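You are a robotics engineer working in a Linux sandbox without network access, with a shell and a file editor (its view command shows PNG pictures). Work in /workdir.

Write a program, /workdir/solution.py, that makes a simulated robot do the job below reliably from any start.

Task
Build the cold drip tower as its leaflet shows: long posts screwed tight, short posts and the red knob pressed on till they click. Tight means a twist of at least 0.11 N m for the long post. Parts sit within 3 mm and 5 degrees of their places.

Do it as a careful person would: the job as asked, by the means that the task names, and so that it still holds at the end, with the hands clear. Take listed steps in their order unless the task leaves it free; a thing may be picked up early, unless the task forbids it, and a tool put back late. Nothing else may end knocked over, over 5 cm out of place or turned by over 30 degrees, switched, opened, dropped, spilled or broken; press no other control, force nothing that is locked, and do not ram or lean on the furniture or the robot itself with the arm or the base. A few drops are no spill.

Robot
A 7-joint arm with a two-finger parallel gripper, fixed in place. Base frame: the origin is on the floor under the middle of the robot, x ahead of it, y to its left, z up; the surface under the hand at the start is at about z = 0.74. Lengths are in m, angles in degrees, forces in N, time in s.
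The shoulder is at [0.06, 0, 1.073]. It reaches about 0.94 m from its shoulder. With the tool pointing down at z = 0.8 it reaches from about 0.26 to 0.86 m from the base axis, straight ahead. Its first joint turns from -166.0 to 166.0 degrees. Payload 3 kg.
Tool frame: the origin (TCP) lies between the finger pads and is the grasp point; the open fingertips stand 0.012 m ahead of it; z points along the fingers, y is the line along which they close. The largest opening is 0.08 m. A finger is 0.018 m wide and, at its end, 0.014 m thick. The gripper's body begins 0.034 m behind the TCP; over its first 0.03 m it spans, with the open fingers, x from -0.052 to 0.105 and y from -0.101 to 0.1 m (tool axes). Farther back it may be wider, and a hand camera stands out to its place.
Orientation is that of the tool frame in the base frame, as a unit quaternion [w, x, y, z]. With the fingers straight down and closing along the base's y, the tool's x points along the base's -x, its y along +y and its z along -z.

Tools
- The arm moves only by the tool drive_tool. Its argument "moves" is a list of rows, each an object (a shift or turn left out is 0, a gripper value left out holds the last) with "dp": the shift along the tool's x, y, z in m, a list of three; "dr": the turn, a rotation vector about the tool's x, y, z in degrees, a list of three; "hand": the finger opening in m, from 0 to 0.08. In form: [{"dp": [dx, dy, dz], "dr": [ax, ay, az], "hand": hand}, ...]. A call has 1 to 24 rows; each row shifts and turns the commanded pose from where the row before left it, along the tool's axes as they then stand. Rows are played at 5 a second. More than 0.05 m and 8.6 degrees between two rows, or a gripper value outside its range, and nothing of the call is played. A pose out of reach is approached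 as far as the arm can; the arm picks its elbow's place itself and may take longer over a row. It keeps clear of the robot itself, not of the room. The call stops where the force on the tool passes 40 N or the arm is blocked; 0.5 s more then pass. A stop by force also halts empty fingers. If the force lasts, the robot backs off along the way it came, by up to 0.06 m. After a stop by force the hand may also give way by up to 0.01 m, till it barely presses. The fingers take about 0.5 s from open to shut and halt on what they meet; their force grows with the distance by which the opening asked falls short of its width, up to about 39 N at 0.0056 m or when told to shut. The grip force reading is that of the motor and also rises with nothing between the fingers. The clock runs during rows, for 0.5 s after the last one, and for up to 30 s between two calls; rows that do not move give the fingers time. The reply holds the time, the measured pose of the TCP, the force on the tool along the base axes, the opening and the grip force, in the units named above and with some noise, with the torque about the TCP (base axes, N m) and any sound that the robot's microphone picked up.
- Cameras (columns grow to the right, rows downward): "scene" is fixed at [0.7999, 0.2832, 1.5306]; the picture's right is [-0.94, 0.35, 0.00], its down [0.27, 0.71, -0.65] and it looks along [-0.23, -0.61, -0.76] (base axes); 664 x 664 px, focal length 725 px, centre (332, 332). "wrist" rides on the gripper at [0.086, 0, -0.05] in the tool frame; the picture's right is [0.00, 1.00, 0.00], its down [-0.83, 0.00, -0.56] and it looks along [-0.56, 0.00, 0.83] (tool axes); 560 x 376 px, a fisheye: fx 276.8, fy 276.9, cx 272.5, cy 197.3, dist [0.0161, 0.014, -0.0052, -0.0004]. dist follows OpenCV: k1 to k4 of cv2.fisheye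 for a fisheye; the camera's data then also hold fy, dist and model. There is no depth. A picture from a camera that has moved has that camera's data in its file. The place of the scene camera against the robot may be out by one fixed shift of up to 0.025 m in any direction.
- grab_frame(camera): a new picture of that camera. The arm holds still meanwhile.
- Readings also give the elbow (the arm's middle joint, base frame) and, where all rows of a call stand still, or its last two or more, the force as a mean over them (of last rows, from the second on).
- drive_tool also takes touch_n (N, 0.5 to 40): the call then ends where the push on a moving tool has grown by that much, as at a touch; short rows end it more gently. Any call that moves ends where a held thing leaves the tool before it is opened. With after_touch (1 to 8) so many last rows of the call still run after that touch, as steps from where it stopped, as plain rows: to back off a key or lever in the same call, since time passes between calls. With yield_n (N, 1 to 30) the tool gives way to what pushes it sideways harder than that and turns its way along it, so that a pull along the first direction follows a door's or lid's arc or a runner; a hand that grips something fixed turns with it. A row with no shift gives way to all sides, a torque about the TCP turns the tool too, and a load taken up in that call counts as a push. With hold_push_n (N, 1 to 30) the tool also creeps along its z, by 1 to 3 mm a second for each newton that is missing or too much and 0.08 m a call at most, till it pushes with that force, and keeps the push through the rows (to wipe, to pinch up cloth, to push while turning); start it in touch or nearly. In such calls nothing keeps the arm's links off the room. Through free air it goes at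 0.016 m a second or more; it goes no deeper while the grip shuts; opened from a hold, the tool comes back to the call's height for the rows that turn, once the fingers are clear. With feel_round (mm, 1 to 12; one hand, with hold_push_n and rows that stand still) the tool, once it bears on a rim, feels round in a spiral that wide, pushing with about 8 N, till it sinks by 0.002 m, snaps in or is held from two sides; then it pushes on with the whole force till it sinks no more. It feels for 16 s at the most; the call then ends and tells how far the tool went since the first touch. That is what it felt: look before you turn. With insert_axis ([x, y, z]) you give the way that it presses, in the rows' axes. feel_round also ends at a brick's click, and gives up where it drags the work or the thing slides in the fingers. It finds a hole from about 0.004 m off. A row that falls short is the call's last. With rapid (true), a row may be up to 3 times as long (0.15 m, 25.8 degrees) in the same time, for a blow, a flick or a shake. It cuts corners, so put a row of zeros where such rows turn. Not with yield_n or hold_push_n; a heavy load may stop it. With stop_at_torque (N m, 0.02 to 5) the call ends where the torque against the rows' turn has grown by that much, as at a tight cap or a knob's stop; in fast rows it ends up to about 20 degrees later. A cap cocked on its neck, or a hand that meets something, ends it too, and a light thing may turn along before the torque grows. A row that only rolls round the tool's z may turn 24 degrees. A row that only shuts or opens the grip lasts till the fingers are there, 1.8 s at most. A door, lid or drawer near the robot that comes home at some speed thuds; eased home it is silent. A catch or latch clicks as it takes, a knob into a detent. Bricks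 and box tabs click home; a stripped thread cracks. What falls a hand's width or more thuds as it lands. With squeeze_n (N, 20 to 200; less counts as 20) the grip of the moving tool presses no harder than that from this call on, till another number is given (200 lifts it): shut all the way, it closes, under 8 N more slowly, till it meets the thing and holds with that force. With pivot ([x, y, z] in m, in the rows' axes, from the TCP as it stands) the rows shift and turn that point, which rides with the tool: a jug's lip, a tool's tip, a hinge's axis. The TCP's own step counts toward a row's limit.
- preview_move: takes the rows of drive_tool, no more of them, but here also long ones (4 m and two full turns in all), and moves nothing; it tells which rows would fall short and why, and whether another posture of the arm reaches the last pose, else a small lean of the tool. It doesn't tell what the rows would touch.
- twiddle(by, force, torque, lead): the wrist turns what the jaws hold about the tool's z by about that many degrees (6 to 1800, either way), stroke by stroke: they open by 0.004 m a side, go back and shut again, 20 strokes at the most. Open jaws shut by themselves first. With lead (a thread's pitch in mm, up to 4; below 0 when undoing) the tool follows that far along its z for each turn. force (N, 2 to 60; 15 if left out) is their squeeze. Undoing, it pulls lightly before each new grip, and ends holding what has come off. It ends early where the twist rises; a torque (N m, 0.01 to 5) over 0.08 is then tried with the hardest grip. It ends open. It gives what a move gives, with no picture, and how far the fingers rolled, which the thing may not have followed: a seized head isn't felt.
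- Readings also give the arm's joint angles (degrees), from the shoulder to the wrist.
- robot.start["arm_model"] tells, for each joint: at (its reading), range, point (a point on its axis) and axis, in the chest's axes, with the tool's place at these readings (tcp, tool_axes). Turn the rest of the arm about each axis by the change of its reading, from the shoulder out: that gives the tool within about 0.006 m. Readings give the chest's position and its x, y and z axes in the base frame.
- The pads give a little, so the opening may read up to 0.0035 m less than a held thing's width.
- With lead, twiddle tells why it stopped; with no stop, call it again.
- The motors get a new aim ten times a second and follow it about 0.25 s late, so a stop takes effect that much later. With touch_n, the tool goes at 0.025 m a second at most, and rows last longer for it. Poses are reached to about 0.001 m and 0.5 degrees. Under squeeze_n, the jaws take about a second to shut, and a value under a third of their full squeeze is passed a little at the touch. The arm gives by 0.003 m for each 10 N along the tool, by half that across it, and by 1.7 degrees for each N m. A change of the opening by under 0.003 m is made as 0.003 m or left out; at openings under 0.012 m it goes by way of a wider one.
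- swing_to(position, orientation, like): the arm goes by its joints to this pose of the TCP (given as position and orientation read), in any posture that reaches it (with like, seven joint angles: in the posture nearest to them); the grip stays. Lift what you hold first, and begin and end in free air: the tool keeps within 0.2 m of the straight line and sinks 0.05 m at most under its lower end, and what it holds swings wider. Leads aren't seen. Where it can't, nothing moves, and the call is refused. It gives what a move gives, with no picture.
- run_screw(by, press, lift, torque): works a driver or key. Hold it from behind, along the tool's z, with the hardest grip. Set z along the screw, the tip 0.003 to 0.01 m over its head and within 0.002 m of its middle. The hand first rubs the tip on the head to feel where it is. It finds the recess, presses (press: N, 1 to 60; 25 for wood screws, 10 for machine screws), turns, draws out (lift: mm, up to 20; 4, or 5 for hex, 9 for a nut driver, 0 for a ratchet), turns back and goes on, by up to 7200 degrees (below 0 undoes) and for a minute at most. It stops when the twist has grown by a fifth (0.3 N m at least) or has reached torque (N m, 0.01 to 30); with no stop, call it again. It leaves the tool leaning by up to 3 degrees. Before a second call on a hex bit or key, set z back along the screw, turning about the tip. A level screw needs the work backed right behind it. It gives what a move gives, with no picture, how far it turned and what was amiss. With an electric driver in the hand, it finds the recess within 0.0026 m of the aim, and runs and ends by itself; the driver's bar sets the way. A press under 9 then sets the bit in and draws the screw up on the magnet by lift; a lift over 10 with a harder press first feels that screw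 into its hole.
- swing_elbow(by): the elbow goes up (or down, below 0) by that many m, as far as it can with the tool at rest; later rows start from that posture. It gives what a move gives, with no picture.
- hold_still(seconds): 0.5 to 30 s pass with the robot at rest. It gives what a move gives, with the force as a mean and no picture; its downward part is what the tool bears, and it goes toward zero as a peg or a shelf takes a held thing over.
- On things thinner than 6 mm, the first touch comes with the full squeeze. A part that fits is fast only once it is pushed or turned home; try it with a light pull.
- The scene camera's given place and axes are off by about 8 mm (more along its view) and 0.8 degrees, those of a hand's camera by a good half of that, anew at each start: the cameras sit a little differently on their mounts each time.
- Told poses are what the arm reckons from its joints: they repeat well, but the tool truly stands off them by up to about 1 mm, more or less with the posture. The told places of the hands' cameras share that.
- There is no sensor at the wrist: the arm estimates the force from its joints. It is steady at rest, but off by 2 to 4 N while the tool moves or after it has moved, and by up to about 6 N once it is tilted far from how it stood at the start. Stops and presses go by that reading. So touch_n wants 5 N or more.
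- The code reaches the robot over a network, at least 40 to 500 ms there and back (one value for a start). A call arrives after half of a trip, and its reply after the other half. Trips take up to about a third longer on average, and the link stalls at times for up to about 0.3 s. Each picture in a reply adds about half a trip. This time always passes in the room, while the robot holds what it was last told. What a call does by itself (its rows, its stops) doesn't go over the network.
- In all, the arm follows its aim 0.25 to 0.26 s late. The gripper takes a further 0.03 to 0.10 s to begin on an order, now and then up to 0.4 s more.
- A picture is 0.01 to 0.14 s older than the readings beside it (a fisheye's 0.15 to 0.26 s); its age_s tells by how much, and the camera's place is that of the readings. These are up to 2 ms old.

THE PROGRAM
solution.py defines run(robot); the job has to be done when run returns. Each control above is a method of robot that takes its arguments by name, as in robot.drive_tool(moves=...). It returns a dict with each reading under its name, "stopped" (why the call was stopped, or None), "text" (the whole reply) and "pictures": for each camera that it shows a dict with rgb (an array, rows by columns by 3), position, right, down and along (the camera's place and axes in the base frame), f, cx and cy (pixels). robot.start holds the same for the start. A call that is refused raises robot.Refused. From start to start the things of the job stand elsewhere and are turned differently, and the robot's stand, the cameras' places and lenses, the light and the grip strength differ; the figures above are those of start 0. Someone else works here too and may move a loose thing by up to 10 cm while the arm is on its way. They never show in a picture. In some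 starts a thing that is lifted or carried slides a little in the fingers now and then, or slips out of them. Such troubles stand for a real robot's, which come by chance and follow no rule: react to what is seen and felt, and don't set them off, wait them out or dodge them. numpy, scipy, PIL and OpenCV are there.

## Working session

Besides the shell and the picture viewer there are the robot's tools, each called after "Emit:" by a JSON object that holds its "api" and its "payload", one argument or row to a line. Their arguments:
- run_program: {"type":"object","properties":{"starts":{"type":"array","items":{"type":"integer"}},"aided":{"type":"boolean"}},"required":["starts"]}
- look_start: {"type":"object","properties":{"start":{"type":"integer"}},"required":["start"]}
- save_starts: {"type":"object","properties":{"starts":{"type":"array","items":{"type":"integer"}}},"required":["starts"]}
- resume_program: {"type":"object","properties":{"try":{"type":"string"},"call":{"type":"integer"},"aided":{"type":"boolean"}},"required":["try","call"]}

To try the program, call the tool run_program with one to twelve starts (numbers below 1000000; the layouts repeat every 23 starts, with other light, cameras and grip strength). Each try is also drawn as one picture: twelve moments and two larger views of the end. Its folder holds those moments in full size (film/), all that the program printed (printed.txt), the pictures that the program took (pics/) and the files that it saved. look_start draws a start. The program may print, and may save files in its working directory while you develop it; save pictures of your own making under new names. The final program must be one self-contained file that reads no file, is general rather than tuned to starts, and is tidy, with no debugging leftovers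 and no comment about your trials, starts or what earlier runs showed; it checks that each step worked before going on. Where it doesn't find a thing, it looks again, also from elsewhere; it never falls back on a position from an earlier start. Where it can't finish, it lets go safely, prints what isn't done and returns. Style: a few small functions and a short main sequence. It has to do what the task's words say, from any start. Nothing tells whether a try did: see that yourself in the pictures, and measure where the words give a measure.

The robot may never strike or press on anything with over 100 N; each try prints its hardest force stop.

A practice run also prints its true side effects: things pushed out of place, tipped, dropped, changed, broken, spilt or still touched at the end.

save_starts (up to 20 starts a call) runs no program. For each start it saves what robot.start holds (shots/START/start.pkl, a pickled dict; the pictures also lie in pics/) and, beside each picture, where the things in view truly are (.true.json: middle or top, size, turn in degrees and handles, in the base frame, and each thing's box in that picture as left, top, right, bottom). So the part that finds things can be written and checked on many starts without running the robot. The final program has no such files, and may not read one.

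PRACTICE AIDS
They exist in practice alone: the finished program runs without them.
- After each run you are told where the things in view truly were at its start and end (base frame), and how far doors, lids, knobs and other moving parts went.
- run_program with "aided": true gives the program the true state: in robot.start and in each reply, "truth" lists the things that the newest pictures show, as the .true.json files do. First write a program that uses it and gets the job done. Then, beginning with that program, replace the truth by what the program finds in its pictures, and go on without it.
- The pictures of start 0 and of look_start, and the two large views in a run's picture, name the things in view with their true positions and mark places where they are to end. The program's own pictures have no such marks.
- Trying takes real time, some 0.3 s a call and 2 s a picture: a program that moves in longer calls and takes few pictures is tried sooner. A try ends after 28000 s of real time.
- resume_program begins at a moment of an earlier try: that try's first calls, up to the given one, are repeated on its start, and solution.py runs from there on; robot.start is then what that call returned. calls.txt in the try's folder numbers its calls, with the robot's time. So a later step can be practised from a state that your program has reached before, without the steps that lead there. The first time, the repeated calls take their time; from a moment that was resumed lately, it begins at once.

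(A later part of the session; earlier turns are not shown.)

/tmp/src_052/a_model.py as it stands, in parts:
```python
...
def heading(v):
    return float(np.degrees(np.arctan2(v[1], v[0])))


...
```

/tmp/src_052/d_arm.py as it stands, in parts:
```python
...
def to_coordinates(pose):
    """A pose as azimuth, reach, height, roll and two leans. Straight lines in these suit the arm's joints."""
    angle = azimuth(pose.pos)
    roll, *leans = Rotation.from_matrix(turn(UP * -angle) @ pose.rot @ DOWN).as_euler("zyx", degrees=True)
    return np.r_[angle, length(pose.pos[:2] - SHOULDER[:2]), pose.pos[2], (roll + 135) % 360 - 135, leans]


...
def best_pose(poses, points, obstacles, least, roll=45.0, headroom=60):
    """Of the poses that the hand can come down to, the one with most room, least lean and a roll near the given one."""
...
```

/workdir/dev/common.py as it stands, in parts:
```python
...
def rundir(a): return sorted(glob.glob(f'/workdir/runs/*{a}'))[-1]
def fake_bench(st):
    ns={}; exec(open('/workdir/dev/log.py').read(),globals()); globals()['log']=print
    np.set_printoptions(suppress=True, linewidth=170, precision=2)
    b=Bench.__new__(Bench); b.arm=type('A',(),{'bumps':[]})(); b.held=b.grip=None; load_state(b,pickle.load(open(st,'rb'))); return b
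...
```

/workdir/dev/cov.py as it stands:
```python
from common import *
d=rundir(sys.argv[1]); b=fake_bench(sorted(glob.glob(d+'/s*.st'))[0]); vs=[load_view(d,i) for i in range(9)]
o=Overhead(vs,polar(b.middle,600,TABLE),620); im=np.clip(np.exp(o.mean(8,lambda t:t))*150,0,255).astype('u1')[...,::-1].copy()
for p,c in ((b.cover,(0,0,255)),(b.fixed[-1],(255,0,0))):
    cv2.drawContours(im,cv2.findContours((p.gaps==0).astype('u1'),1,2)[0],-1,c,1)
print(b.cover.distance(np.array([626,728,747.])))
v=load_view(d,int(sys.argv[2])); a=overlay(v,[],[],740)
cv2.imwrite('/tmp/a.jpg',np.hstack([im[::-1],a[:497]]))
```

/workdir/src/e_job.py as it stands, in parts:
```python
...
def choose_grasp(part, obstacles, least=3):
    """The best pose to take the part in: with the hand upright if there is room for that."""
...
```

Emit:
{"api": "run_program", "payload": {
  "starts": [429,430,431,432,433,434]
}}

```text
start 429: the program ran to its end; ended at 1116 s after 444 calls; force stops 0; side effects: none; picture: runs/052_start429/film.png
truly, at the start (base frame, m): drip tower base middle [0.711, 0.056, 0.758], turned 162.0 degrees; cork coaster middle [0.619, 0.257, 0.744], turned 93.0 degrees; glass carafe middle [0.547, 0.038, 0.77], turned 99.0 degrees; carafe collar middle [0.772, 0.229, 0.748], turned -65.0 degrees; large shelf middle [0.686, -0.145, 0.75], turned -80.0 degrees; amber grounds glass middle [0.535, 0.195, 0.768], turned 170.0 degrees; filter disc middle [0.551, 0.409, 0.761], turned -88.0 degrees; spreader dish middle [0.647, 0.381, 0.747], turned 105.0 degrees; small shelf middle [0.764, 0.4, 0.745], turned -143.0 degrees; blue water glass middle [0.515, 0.282, 0.768], turned -152.0 degrees; valve rod middle [0.693, -0.292, 0.781], turned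 -110.0 degrees; water glass lid middle [0.5, -0.066, 0.747], turned -18.0 degrees; long post middle [0.83, -0.045, 0.799], turned 68.0 degrees; long post middle [0.843, -0.101, 0.799], turned 108.0 degrees; long post middle [0.913, -0.133, 0.799], turned 90.0 degrees; long post middle [0.867, -0.206, 0.799], turned 117.0 degrees
truly, at the end (base frame, m): drip tower base middle [0.71, 0.055, 0.758], turned 162.0 degrees; cork coaster middle [0.71, 0.056, 0.766], turned -30.0 degrees; glass carafe middle [0.71, 0.056, 0.8], turned 66.0 degrees; large shelf middle [0.71, 0.054, 0.878], turned -108.0 degrees; amber grounds glass middle [0.71, 0.054, 0.885], turned 152.0 degrees; spreader dish middle [0.71, 0.053, 0.915], turned 72.0 degrees; small shelf middle [0.711, 0.055, 0.946], turned 162.0 degrees; blue water glass middle [0.711, 0.055, 0.963], turned -170.0 degrees; water glass lid middle [0.71, 0.055, 0.992], turned -6.0 degrees; long post middle [0.678, 0.119, 0.822], turned 69.0 degrees; long post middle [0.775, 0.087, 0.822], turned 69.0 degrees; long post middle [0.743, -0.01, 0.822], turned -163.0 degrees; long post middle [0.646, 0.023, 0.822], turned -177.0 degrees; short post middle [0.731, 0.013, 0.916], turned -173.0 degrees; short post middle [0.668, 0.033, 0.916], turned 54.0 degrees; short post middle [0.689, 0.096, 0.916], turned -11.0 degrees
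The tower is built.

start 430: the program ran to its end; ended at 1373 s after 610 calls; force stops 0; side effects: none; picture: runs/052_start430/film.png
truly, at the start (base frame, m): drip tower base middle [0.635, 0.136, 0.758], turned -90.0 degrees; cork coaster middle [0.375, 0.256, 0.744], turned 169.0 degrees; glass carafe middle [0.498, 0.17, 0.77], turned -80.0 degrees; carafe collar middle [0.483, 0.39, 0.748], turned 123.0 degrees; large shelf middle [0.649, -0.056, 0.75], turned -16.0 degrees; amber grounds glass middle [0.638, 0.353, 0.768], turned -114.0 degrees; filter disc middle [0.768, 0.155, 0.761], turned -55.0 degrees; spreader dish middle [0.751, 0.411, 0.747], turned -102.0 degrees; small shelf middle [0.639, 0.514, 0.745], turned 45.0 degrees; blue water glass middle [0.729, 0.272, 0.768], turned 69.0 degrees; valve rod middle [0.597, -0.196, 0.781], turned -79.0 degrees; water glass lid middle [0.374, 0.111, 0.747], turned -34.0 degrees; long post middle [0.777, 0.04, 0.799], turned 112.0 degrees; long post middle [0.815, -0.025, 0.799], turned 76.0 degrees; long post middle [0.867, -0.023, 0.799], turned 58.0 degrees; long post middle [0.826, -0.083, 0.799], turned 76.0 degrees
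truly, at the end (base frame, m): drip tower base middle [0.634, 0.136, 0.758], turned -90.0 degrees; cork coaster middle [0.634, 0.136, 0.766], turned 138.0 degrees; glass carafe middle [0.634, 0.137, 0.8], turned -80.0 degrees; carafe collar middle [0.634, 0.136, 0.831], turned 93.0 degrees; large shelf middle [0.634, 0.136, 0.878], turned 0.0 degrees; amber grounds glass middle [0.633, 0.137, 0.885], turned -129.0 degrees; spreader dish middle [0.633, 0.136, 0.915], turned -56.0 degrees; small shelf middle [0.634, 0.136, 0.946], turned 89.0 degrees; blue water glass middle [0.633, 0.136, 0.963], turned 41.0 degrees; water glass lid middle [0.632, 0.136, 0.992], turned -32.0 degrees; long post middle [0.685, 0.187, 0.822], turned 104.0 degrees; long post middle [0.583, 0.187, 0.822], turned 169.0 degrees; long post middle [0.685, 0.085, 0.822], turned 77.0 degrees; long post middle [0.583, 0.085, 0.822], turned 98.0 degrees; short post middle [0.667, 0.103, 0.916], turned 175.0 degrees; short post middle [0.601, 0.103, 0.916], turned 104.0 degrees
A mishap: a part has slipped from the fingers.
The tower is built.

start 431: the program ran to its end; ended at 1227 s after 517 calls; force stops 0; side effects: none; picture: runs/052_start431/film.png
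truly, at the start (base frame, m): drip tower base middle [0.678, 0.163, 0.758], turned -90.0 degrees; cork coaster middle [0.507, 0.245, 0.744], turned -77.0 degrees; glass carafe middle [0.453, 0.412, 0.77], turned 121.0 degrees; carafe collar middle [0.696, 0.547, 0.748], turned -129.0 degrees; large shelf middle [0.67, -0.023, 0.75], turned -4.0 degrees; amber grounds glass middle [0.529, 0.144, 0.768], turned 148.0 degrees; filter disc middle [0.818, 0.426, 0.761], turned 105.0 degrees; spreader dish middle [0.566, 0.519, 0.747], turned 143.0 degrees; small shelf middle [0.809, 0.316, 0.745], turned -87.0 degrees; blue water glass middle [0.702, 0.315, 0.768], turned -86.0 degrees; valve rod middle [0.684, -0.17, 0.781], turned -101.0 degrees; water glass lid middle [0.468, -0.057, 0.747], turned -119.0 degrees; long post middle [0.801, 0.029, 0.799], turned 86.0 degrees; long post middle [0.886, -0.016, 0.799], turned 61.0 degrees; long post middle [0.859, -0.101, 0.799], turned 103.0 degrees; long post middle [0.738, -0.183, 0.799], turned 99.0 degrees
truly, at the end (base frame, m): drip tower base middle [0.677, 0.163, 0.758], turned -90.0 degrees; cork coaster middle [0.678, 0.163, 0.766], turned -77.0 degrees; glass carafe middle [0.678, 0.163, 0.8], turned 91.0 degrees; large shelf middle [0.677, 0.162, 0.878], turned 0.0 degrees; amber grounds glass middle [0.677, 0.162, 0.885], turned -162.0 degrees; spreader dish middle [0.677, 0.161, 0.915], turned 121.0 degrees; small shelf middle [0.676, 0.161, 0.946], turned 90.0 degrees; blue water glass middle [0.676, 0.161, 0.963], turned 49.0 degrees; water glass lid middle [0.676, 0.161, 0.992], turned -89.0 degrees; long post middle [0.626, 0.213, 0.822], turned 120.0 degrees; long post middle [0.728, 0.112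, 0.822], turned 99.0 degrees; long post middle [0.626, 0.111, 0.822], turned 139.0 degrees; short post middle [0.644, 0.195, 0.916], turned 154.0 degrees; short post middle [0.644, 0.129, 0.916], turned 110.0 degrees; short post middle [0.71, 0.129, 0.916], turned -166.0 degrees; valve knob middle [0.676, 0.161, 1.01], turned 63.0 degrees
The tower is built.

start 432: the program ran to its end; ended at 1380 s after 595 calls; force stops 0; side effects: none; picture: runs/052_start432/film.png
truly, at the start (base frame, m): drip tower base middle [0.669, -0.064, 0.758], turned -166.0 degrees; cork coaster middle [0.422, -0.037, 0.744], turned 122.0 degrees; glass carafe middle [0.421, 0.181, 0.77], turned 136.0 degrees; carafe collar middle [0.53, 0.092, 0.748], turned -91.0 degrees; large shelf middle [0.646, -0.258, 0.75], turned -60.0 degrees; amber grounds glass middle [0.568, 0.199, 0.768], turned -71.0 degrees; filter disc middle [0.615, 0.31, 0.761], turned 80.0 degrees; spreader dish middle [0.536, 0.348, 0.747], turned 54.0 degrees; small shelf middle [0.72, 0.311, 0.745], turned 170.0 degrees; blue water glass middle [0.758, 0.124, 0.768], turned 124.0 degrees; valve rod middle [0.659, -0.385, 0.781], turned -103.0 degrees; water glass lid middle [0.629, -0.523, 0.747], turned -2.0 degrees; long post middle [0.792, -0.235, 0.799], turned 97.0 degrees; long post middle [0.826, -0.298, 0.799], turned 66.0 degrees; long post middle [0.83, -0.358, 0.799], turned 103.0 degrees; long post middle [0.889, -0.328, 0.799], turned 98.0 degrees
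truly, at the end (base frame, m): drip tower base middle [0.67, -0.064, 0.758], turned -165.0 degrees; cork coaster middle [0.67, -0.063, 0.766], turned 152.0 degrees; glass carafe middle [0.669, -0.063, 0.8], turned 106.0 degrees; large shelf middle [0.669, -0.064, 0.878], turned -76.0 degrees; amber grounds glass middle [0.669, -0.064, 0.885], turned -101.0 degrees; spreader dish middle [0.669, -0.064, 0.915], turned 23.0 degrees; small shelf middle [0.669, -0.065, 0.946], turned 104.0 degrees; blue water glass middle [0.67, -0.065, 0.963], turned 107.0 degrees; water glass lid middle [0.67, -0.065, 0.992], turned 43.0 degrees; long post middle [0.706, -0.002, 0.822], turned 148.0 degrees; long post middle [0.607, -0.027, 0.822], turned 148.0 degrees; long post middle [0.633, -0.126, 0.822], turned -112.0 degrees; long post middle [0.732, -0.1, 0.822], turned -23.0 degrees; short post middle [0.693, -0.024, 0.916], turned 137.0 degrees; short post middle [0.709, -0.088, 0.916], turned 41.0 degrees; short post middle [0.629, -0.04, 0.916], turned 73.0 degrees
A mishap: a part has slipped from the fingers.
A mishap: the spreader did not come between the fingers.
A mishap: a part has slipped from the fingers.
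The tower is built.

start 433: the program ran to its end; ended at 857 s after 283 calls; force stops 0; side effects: none; picture: runs/052_start433/film.png
truly, at the start (base frame, m): drip tower base middle [0.606, 0.094, 0.758], turned 1.0 degrees; cork coaster middle [0.743, 0.046, 0.744], turned 167.0 degrees; glass carafe middle [0.454, 0.256, 0.77], turned 13.0 degrees; carafe collar middle [0.575, 0.234, 0.748], turned -62.0 degrees; large shelf middle [0.663, -0.092, 0.75], turned -106.0 degrees; amber grounds glass middle [0.55, 0.311, 0.768], turned 6.0 degrees; filter disc middle [0.722, 0.157, 0.761], turned 87.0 degrees; spreader dish middle [0.747, 0.429, 0.747], turned -33.0 degrees; small shelf middle [0.764, 0.296, 0.745], turned -100.0 degrees; blue water glass middle [0.619, 0.474, 0.768], turned -140.0 degrees; valve rod middle [0.702, -0.215, 0.781], turned -59.0 degrees; water glass lid middle [0.411, -0.027, 0.747], turned -33.0 degrees; long post middle [0.828, -0.022, 0.799], turned 80.0 degrees; long post middle [0.875, -0.03, 0.799], turned 90.0 degrees; long post middle [0.863, -0.118, 0.799], turned 95.0 degrees; long post middle [0.876, -0.2, 0.799], turned 92.0 degrees
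truly, at the end (base frame, m): drip tower base middle [0.606, 0.094, 0.758], turned 2.0 degrees; cork coaster middle [0.606, 0.094, 0.766], turned 168.0 degrees; glass carafe middle [0.606, 0.094, 0.8], turned -16.0 degrees; carafe collar middle [0.605, 0.093, 0.831], turned -76.0 degrees; large shelf middle [0.663, -0.092, 0.75], turned -106.0 degrees; amber grounds glass middle [0.55, 0.311, 0.768], turned 6.0 degrees; filter disc middle [0.722, 0.157, 0.761], turned 87.0 degrees; spreader dish middle [0.747, 0.429, 0.747], turned -33.0 degrees; small shelf middle [0.764, 0.296, 0.745], turned -100.0 degrees; blue water glass middle [0.619, 0.474, 0.768], turned -140.0 degrees; valve rod middle [0.702, -0.215, 0.781], turned -59.0 degrees; water glass lid middle [0.411, -0.027, 0.747], turned -33.0 degrees; long post middle [0.553, 0.144, 0.822], turned 142.0 degrees; long post middle [0.875, -0.03, 0.799], turned 90.0 degrees; long post middle [0.655, 0.147, 0.822], turned -34.0 degrees; long post middle [0.876, -0.2, 0.799], turned 92.0 degrees
A mishap: the hand cannot get at the long post.
A mishap: the hand cannot get at the long post.
A mishap: the hand cannot get at the long post.
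A mishap: the hand cannot get at the long post.
A mishap: the hand cannot get at the long post.
A mishap: the hand cannot get at the long post.
A mishap: the hand cannot get at the long post.
A mishap: the hand cannot get at the long post.
A mishap: the hand cannot get at the long post.
A mishap: the hand cannot get at the long post.
A mishap: the hand cannot get at the long post.
Stopped, as the long post could not be put in.
Not done: long post, long post, large shelf, amber glass, filter, spreader, short post, short post, short post, short post, small shelf, blue glass, rod, lid, knob.

start 434: the program ran to its end; ended at 1250 s after 525 calls; force stops 0; side effects: none; picture: runs/052_start434/film.png
truly, at the start (base frame, m): drip tower base middle [0.669, 0.215, 0.758], turned -94.0 degrees; cork coaster middle [0.452, 0.241, 0.744], turned -31.0 degrees; glass carafe middle [0.604, 0.383, 0.77], turned 9.0 degrees; carafe collar middle [0.532, 0.532, 0.748], turned -12.0 degrees; large shelf middle [0.641, 0.043, 0.75], turned -12.0 degrees; amber grounds glass middle [0.735, 0.581, 0.768], turned -103.0 degrees; filter disc middle [0.716, 0.489, 0.761], turned 164.0 degrees; spreader dish middle [0.45, 0.634, 0.747], turned -143.0 degrees; small shelf middle [0.744, 0.4, 0.745], turned -78.0 degrees; blue water glass middle [0.634, 0.593, 0.768], turned -114.0 degrees; valve rod middle [0.688, -0.127, 0.781], turned -77.0 degrees; water glass lid middle [0.934, -0.054, 0.747], turned -119.0 degrees; long post middle [0.753, 0.106, 0.799], turned 97.0 degrees; long post middle [0.824, 0.036, 0.799], turned 53.0 degrees; long post middle [0.81, -0.054, 0.799], turned 89.0 degrees; long post middle [0.753, -0.141, 0.799], turned 86.0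 degrees
truly, at the end (base frame, m): drip tower base middle [0.669, 0.214, 0.758], turned -94.0 degrees; cork coaster middle [0.669, 0.214, 0.766], turned -50.0 degrees; glass carafe middle [0.669, 0.214, 0.8], turned -9.0 degrees; large shelf middle [0.669, 0.215, 0.878], turned -3.0 degrees; amber grounds glass middle [0.669, 0.215, 0.885], turned 88.0 degrees; spreader dish middle [0.669, 0.215, 0.915], turned -177.0 degrees; small shelf middle [0.669, 0.214, 0.946], turned -93.0 degrees; blue water glass middle [0.67, 0.214, 0.963], turned -103.0 degrees; water glass lid middle [0.67, 0.214, 0.992], turned -5.0 degrees; long post middle [0.716, 0.16, 0.822], turned 113.0 degrees; long post middle [0.615, 0.167, 0.822], turned 100.0 degrees; long post middle [0.723, 0.262, 0.822], turned 120.0 degrees; long post middle [0.621, 0.268, 0.822], turned 113.0 degrees; short post middle [0.703, 0.246, 0.916], turned 40.0 degrees; short post middle [0.634, 0.183, 0.916], turned 92.0 degrees; short post middle [0.638, 0.249, 0.916], turned -25.0 degrees
The tower is built.
```

```bash
cd /workdir; cp -r src /tmp/src_052; grep -v "view \|moves': 2}" runs/052_start433/log.txt | cut -c1-150 | head -16; cd dev; python cov.py 052_start433 1; cat > why.py <<'E'
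from common import *
for r in sys.argv[1:]:
    d=rundir(r); b=fake_bench(sorted(glob.glob(d+'/s*.st'))[0]); L=b.fixed[0]
    print(r,'leaflet',L.pos,heading(L.rot[:,1]),'middle',b.middle)
    for p in [t for t in b.loose if t.kind=='long post']:
        out=[]
        for obs in (b.fixed,b.fixed[:3],[]):
            q=choose_grasp(p,obs,0.5); out.append((to_coordinates(q)[3:].round(),round(best_pose.gap)) if q else None)
        print('  ',p.pos[:2],*out)
E
python why.py 052_start433 033_start410
```

```text
    #2 t4 swing {'by': 0.3} [ 455.1 -289.4  999.8] F [0.3, 1.2, -0.3] w 80.1  
    #5 t11 swing {'position': [0.5358, -0.3496, 1.09], 'orientation': [-0.003, -0.075, 0.997, 0.0], 'like': [-36.307050709145635, 6, 0, 108, 0, 65, -4
    #13 t29 swing {'by': 0.3} [667.2 127.  979.5] F [-0.4, 0.5, -0.9] w 80.1  
    #17 t36 swing {'by': 0.3} [ 684.3  315.3 1000. ] F [3.0, 1.1, -0.4] w 80.1  
    #21 t43 swing {'by': 0.3} [734.8  79.9 980.6] F [3.4, -0.5, 0.7] w 80.1  
found [('blue glass', 0.52), ('rod', 0.52), ('carafe', 0.51), ('spreader', 0.47)]
camera [-0.1 -0.9  1.  -0.1  0.  -0.   1.7]
== STATE call 36 coaster real 105
CLEAR long post
ROOM for long post
take long post [ -1.6 768.3 837.   -0.   -0.   -0. ] 20.48
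  seen 0.66 [-1.   0.1  0. ]
    #41 t106 drive {'moves': 10, 'touch_n': 7} [826.6 -22.4 836.8] F [-0.1, 0.3, 0.8] w 44.0  
  at [-0.4 -0.4 -0.2] 0.62 [-0.7 -0.2 -0. ]
  shut 0.61 [-0.5 -0.9  0. ]
  spot room 64.53
50.60816955566406
052_start433 leaflet [ 980.58  -69.43 1005.  ] 90.30159201941466 middle -3.2573314543347376
   [ 862.72 -117.99] (array([190., -40.,   7.]), 2) (array([190., -40.,   7.]), 2) (array([46., -8.,  9.]), 99)
   [827.95 -22.09] (array([15., -0., -0.]), 25) (array([15., -0., -0.]), 25) (array([45., -0., -0.]), 99)
   [ 875.47 -199.78] None None (array([ 31., -16.,   9.]), 99)
   [874.4  -29.74] None None (array([46., -8.,  9.]), 99)
033_start410 leaflet [ 979.42  238.03 1005.  ] 90.14792140243894 middle 3.4670764758215937
   [ 862.83 -117.85] (array([46., -8.,  9.]), 99) (array([46., -8.,  9.]), 99) (array([46., -8.,  9.]), 99)
   [ 875.78 -199.44] (array([ 31., -16.,   9.]), 99) (array([ 31., -16.,   9.]), 99) (array([ 31., -16.,   9.]), 99)
   [828.14 -21.72] (array([45., -0., -0.]), 37) (array([45., -0., -0.]), 37) (array([45., -0., -0.]), 99)
   [874.76 -29.52] (array([46., -8.,  9.]), 25) (array([46., -8.,  9.]), 25) (array([46., -8.,  9.]), 99)
```

View /tmp/a.jpg

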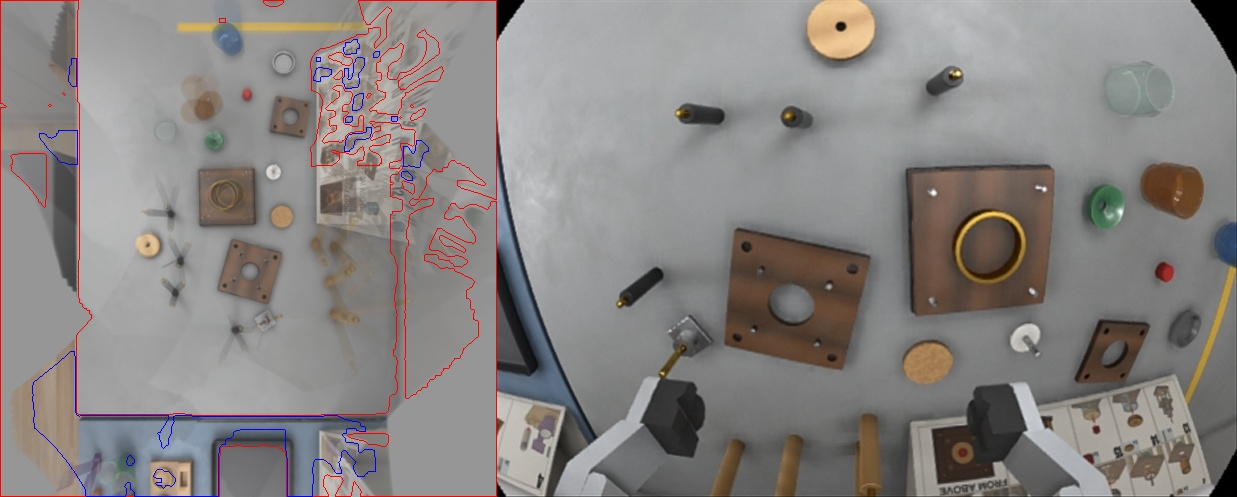

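```bash
cd /workdir && wc -l src/*.py && grep -n "def find_leaflet" -A70 src/c_find.py
```

```text
  248 src/a_model.py
  246 src/b_see.py
  288 src/c_find.py
  221 src/d_arm.py
  525 src/e_job.py
  344 src/f_build.py
 1872 total
247:def find_leaflet(points, views):
248-    """The leaning leaflet and its prop, as a fan of sheets: from the spots printed on its front, then from its edges."""
249-    lean, best = 30.0, np.zeros(len(points), bool)
250-    for yaw in azimuth(np.median(points, 0)) + np.arange(-70, 70.0):
251-        depth = points @ turn(UP * yaw) @ turn([0, lean, 0])[:, 0]
252-        on = abs(depth - np.median(depth)) < 4
253-        if on.sum() > best.sum():
254-            best, facing = on, turn(UP * yaw)
255-    if best.sum() < 30:
256-        raise Trouble("the leaflet is not to be seen")
257-    x, y, z = (points[best] @ facing).T
258-    ridge = [np.median(x + (TABLE + 265 - z) * np.tan(np.radians(lean))), np.percentile(y, [0.4, 99.6]).mean(), TABLE + 265]
259-    front = Thing("leaflet front", facing @ ridge, facing @ turn([0, lean - 90, 0]))
260-    front = slide([front.spun(angle) for angle in range(-2, 3)], views, [], lattice(18, 0.5, facing[:, 1]))
261-    front = refine(front, views, [], (1, 2, 0.01, 0.01, 0.01, 0.5)).thing
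262-    return [Thing("leaflet", front.pos, front.rot @ turn([0, 90 - lean + angle, 0]), [box(15, 212, -306, 0, 14)])
263-            for angle in (lean, 18, 6)]
264-
265-
266-class Patches:
267-    """Marked patches of the table, taken as solid up to a height."""
268-
269-    def __init__(self, overhead, marked, height):
270-        marked = cv2.morphologyEx(marked.astype(np.uint8), cv2.MORPH_OPEN, np.ones((5, 5)))
271-        self.gaps = cv2.distanceTransform(1 - marked, cv2.DIST_L2, 5) * overhead.STEP
272-        self.corner, self.top = overhead.grid[0, 0, :2], TABLE + height
273-
274-    def distance(self, points):
275-        gaps = sample(self.gaps, (points[..., :2] - self.corner) / Overhead.STEP)
276-        return np.maximum(gaps, points[..., 2] - self.top)
277-
278-
279-def find_clutter(overhead, things):
280-    """Apart from the known things: where the table is not seen to be free, where it is taped, and what is tall on it."""
281-    def bare(tones):
282-        return likeness(tones, GREY) * np.exp(-cv2.blur(length(edge_flow(tones, 0.02)), (7, 7)) / 0.25)
283-
284-    gaps = np.min([thing.distance(overhead.grid + UP * 20) for thing in things], 0)
285-    low, high, seen, tape = (overhead.mean(z, measure)[..., 0] for z, measure in (
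286-        (4, bare), (56, bare), (56, np.ones_like), (4, lambda tones: cv2.blur(likeness(tones, TAPE), (15, 15)))))
287-    return (Patches(overhead, (gaps > 30) & (tape < 0.1) & (low < 0.25), 300), Patches(overhead, tape > 0.2, 20),
288-            Patches(overhead, (gaps > 55) & (seen > 0.4) & (tape < 0.1) & (np.maximum(high, low) < 0.15 * seen), 65))
```

```bash
cd /workdir && cat dev/common.py && cat dev/why.py && cat dev/ed.py && cat dev/build.py
```

```text
import sys, glob, pickle, os, time
import numpy as np, cv2
sys.path.insert(0,'/workdir/dev')
np.set_printoptions(suppress=True, linewidth=170, precision=2)
for f in sorted(glob.glob('/workdir/src/[a-y]_*.py')): exec(compile(open(f).read(), f, 'exec'))
NAMES={'drip tower base':'base','cork coaster':'coaster','glass carafe':'carafe','carafe collar':'collar','amber grounds glass':'amber glass','filter disc':'filter','spreader dish':'spreader','blue water glass':'blue glass','valve rod':'rod','water glass lid':'lid','valve knob':'knob'}
def truth_things(T):
    out=[]
    for t in T:
        k=NAMES.get(t['name'],t['name'])
        if k in SHAPES: out.append(Thing(k,np.r_[t['centre'][:2],t['foot_top_z'][0]]*1000,turn(UP*t['yaw'])))
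    return out
def raw_views(d):
    vs=[]
    for f in sorted(glob.glob(d+'/0*.pkl')):
        r=pickle.load(open(f,'rb'))
        if 'wrist' not in r['pictures']: continue
        l=r['last']; w,x,y,z=l['orientation']
        v=View(r['pictures']['wrist'],np.array(l['position'])*1000,Rotation.from_quat([x,y,z,w]).as_matrix(),l['grip_width']*1000)
        v.truth=truth_things(r.get('truth',[])); n=f.split('/')[-1][4:-4].replace('_',' '); v.name=NAMES.get(n,n); vs.append(v)
    return vs
def old_views(d):
    vs=raw_views(d)
    if not os.path.exists(d+'/cal.npy'):
        import crop; crop.load(d)
    mount=(np.mean([(v.hand.pos-v.eye)@v.axes for v in vs],0),Rotation.from_matrix([v.axes.T@v.hand.rot for v in vs]).mean().as_matrix())
    for v in vs: v.correct(np.load(d+'/cal.npy'))
    return vs
def overlay(v,things,others=(),size=330,focus=None,label='',gain=1.0):
    if focus is None: x0,y0,w,h=0,0,560,376; s=size/560
    else:
        uv=v.project(focus.world(np.vstack(focus.curves(v.eye,3)))); c=(uv.max(0)+uv.min(0))/2; w=h=min(560,max(40,(uv.max(0)-uv.min(0)).max()*1.25)); x0,y0=c-w/2; s=size/w
    im=cv2.warpAffine(v.rgb[:,:,::-1].copy(),np.array([[s,0,-x0*s],[0,s,-y0*s]],float),(size,int(round(h*s))),flags=cv2.INTER_CUBIC)
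    im=np.clip(im*gain,0,255).astype('u1')
    for t in things:
        own,n=v.outline(t,[o for o in others if o is not t]) if t.kind!='hand' else (np.vstack(t.curves(v.eye,2)),0)
        for p in (v.project(t.world(own))-[x0,y0])*s: cv2.circle(im,(int(p[0]*16),int(p[1]*16)),10,(0,255,0) if t.kind!='collar' else (255,0,255),-1,cv2.LINE_AA,4)
    cv2.putText(im,label,(3,12),0,.42,(0,0,255),1)
    return im
def sheet(tiles,cols,path='/tmp/a.jpg'):
    h=max(t.shape[0] for t in tiles); tiles=[cv2.copyMakeBorder(t,0,h-t.shape[0],0,0,0) for t in tiles]
    while len(tiles)%cols: tiles.append(tiles[0]*0)
    cv2.imwrite(path,np.vstack([np.hstack(tiles[i:i+cols]) for i in range(0,len(tiles),cols)]))
def dims(kind,obs):
    """obs: list of (thing, view, others). Regress radius/height corrections per curve."""
    t=obs[0][0]; labels=[f'ring r{r.r} z{r.z}' for r in t.rings]; cen=[(r.x,r.y,True) for r in t.rings]
    for s in t.solids:
        if s.round: labels+=[f'circ r{s.hx} z{s.z0}',f'circ r{s.hx} z{s.z1}',f'side r{s.hx}',f'side r{s.hx}']; cen+=[(s.x,s.y,True)]*4
        else: labels+=[f'sq {s.hx} z{s.z0}']*4+[f'sq {s.hx} z{s.z1}']*4; cen+=[(s.x,s.y,False)]*8
    cen=np.array(cen,float); rows={}
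    for t,v,others in obs:
        own,n=v.outline(t,others,1.5)
        if not len(own): continue
        ids=v.ids; uv=v.project(t.world(own)); off,cl=v.edge_offsets(uv,n,3)
        rad=own[:,:2]-cen[ids,:2]; sq=np.sign(rad)*(abs(rad)>=abs(rad).max(1)[:,None]); rad=np.where(cen[ids,2:]>0,rad/length(rad)[:,None],sq)
        J=[((v.project(t.world(own+d*.1))-uv)*n).sum(1)*10 for d in (np.c_[rad,rad[:,0]*0],UP,np.c_[np.sign(cen[ids,:2]),rad[:,0]*0])]
        for i,r in zip(ids,np.c_[J[0],J[1],J[2],off,cl]): rows.setdefault(labels[i],[]).append(r)
    for l,r in rows.items():
        r=np.array(r); x=np.zeros(3)
        if len(r)<12: continue
        for it in range(15):
            w=r[:,4]/(1+((r[:,3]-r[:,:3]@x)/max(.4,2-it*.3))**2); x=np.linalg.solve(r[:,:3].T*w@r[:,:3]+np.eye(3)*.5,r[:,:3].T@(w*r[:,3]))
        print(f'   {kind:12s} {l:18s} n={len(r):5d} dr={x[0]:5.2f} dz={x[1]:5.2f} dpos={x[2]:5.2f} support={np.mean(r[:,4]*np.exp(-(r[:,3]-r[:,:3]@x)**2)):.2f}')
def all_truth(vs):
    T=[]
    for v in vs[::-1]:
        for t in v.truth:
            if not any(length(t.pos-u.pos)<3 or (t.kind==u.kind and 'post' not in t.kind) for u in T): T.append(t)
    return T
def surveyed(d):
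    vs=[v for v in raw_views(d) if v.name=='survey']; pairs=match_features(vs); e=error_from_features(vs,pairs)
    for v in vs: v.correct(e); del v.open_area
    return vs,pairs
def load_view(d,n):
    r=pickle.load(open(f'{d}/v{n:03d}.pk','rb'))
    pic=dict(rgb=cv2.imdecode(r['rgb'],1),f=r['focal'][0],fy=r['focal'][1],cx=r['centre'][0],cy=r['centre'][1],dist=r['lens'][:-1][::-1],position=r['eye']/1000,right=r['axes'][:,0],down=r['axes'][:,1],along=r['axes'][:,2])
    v=View(pic,*r['tool'],r['width'])
    for k in ('loose','tower','held'): setattr(v,k,[Thing(*t) for t in r[k]])
    if not v.tower:
        for e in pickle.load(open(sorted(glob.glob(d+'/s*.st'))[0],'rb'))['errors']: v.correct(e)
    return v
def rundir(a): return sorted(glob.glob(f'/workdir/runs/*{a}'))[-1]
def fake_bench(st):
    ns={}; exec(open('/workdir/dev/log.py').read(),globals()); globals()['log']=print
    np.set_printoptions(suppress=True, linewidth=170, precision=2)
    b=Bench.__new__(Bench); b.arm=type('A',(),{'bumps':[]})(); b.held=b.grip=None; load_state(b,pickle.load(open(st,'rb'))); return b
def releaf(b,d):
    vs=[load_view(d,i) for i in range(9)]; pairs=match_features(vs); points,miss,sound=intersect(vs,pairs,np.zeros(6))
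    P=points[sound & (abs(miss) < 0.6) & (points[:, 2] > TABLE + 15)]; b.fixed[:3]=find_leaflet(P, vs); return P
from common import *
for r in sys.argv[1:]:
    d=rundir(r); b=fake_bench(sorted(glob.glob(d+'/s*.st'))[0]); L=b.fixed[0]
    print(r,'leaflet',L.pos,heading(L.rot[:,1]),'middle',b.middle)
    for p in [t for t in b.loose if t.kind=='long post']:
        out=[]
        for obs in (b.fixed,b.fixed[:3],[]):
            q=choose_grasp(p,obs,0.5); out.append((to_coordinates(q)[3:].round(),round(best_pose.gap)) if q else None)
        print('  ',p.pos[:2],*out)
def sub(f,a,b):
    import glob
    f=glob.glob('/workdir/src/'+f+'_*.py')[0]; s=open(f).read(); assert s.count(a)==1,(f,a,s.count(a)); open(f,'w').write(s.replace(a,b))
def redo(f,name,new):
    """replace a top-level def"""
    import glob,re
    f=glob.glob('/workdir/src/'+f+'_*.py')[0]; s=open(f).read()
    m=re.search(r'^(def|class) '+name+r'\b.*?(?=\n\n\n|\n?\Z)',s,re.S|re.M); assert m,name
    open(f,'w').write(s[:m.start()]+new.strip('\n')+s[m.end():] if new else s[:m.start()-3]+s[m.end():])
"""build.py final | build.py main.py [state file]"""
import sys, glob, base64, zlib
src=''.join(open(f).read() for f in sorted(glob.glob('/workdir/src/[a-y]_*.py')))
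if sys.argv[1]=='final':
    src=''.join(l for l in src.splitlines(True) if '#DEV' not in l)
else:
    src+=open('/workdir/dev/log.py').read()
    src+='STATE = %r\n'%(base64.b64encode(zlib.compress(open(sys.argv[2],'rb').read())) if len(sys.argv)>2 else None)
    if sys.argv[1]!='dev': src+=open(sys.argv[1]).read()
compile(src,'solution.py','exec'); open('/workdir/solution.py','w').write(src); print(src.count('\n'),'lines')
```

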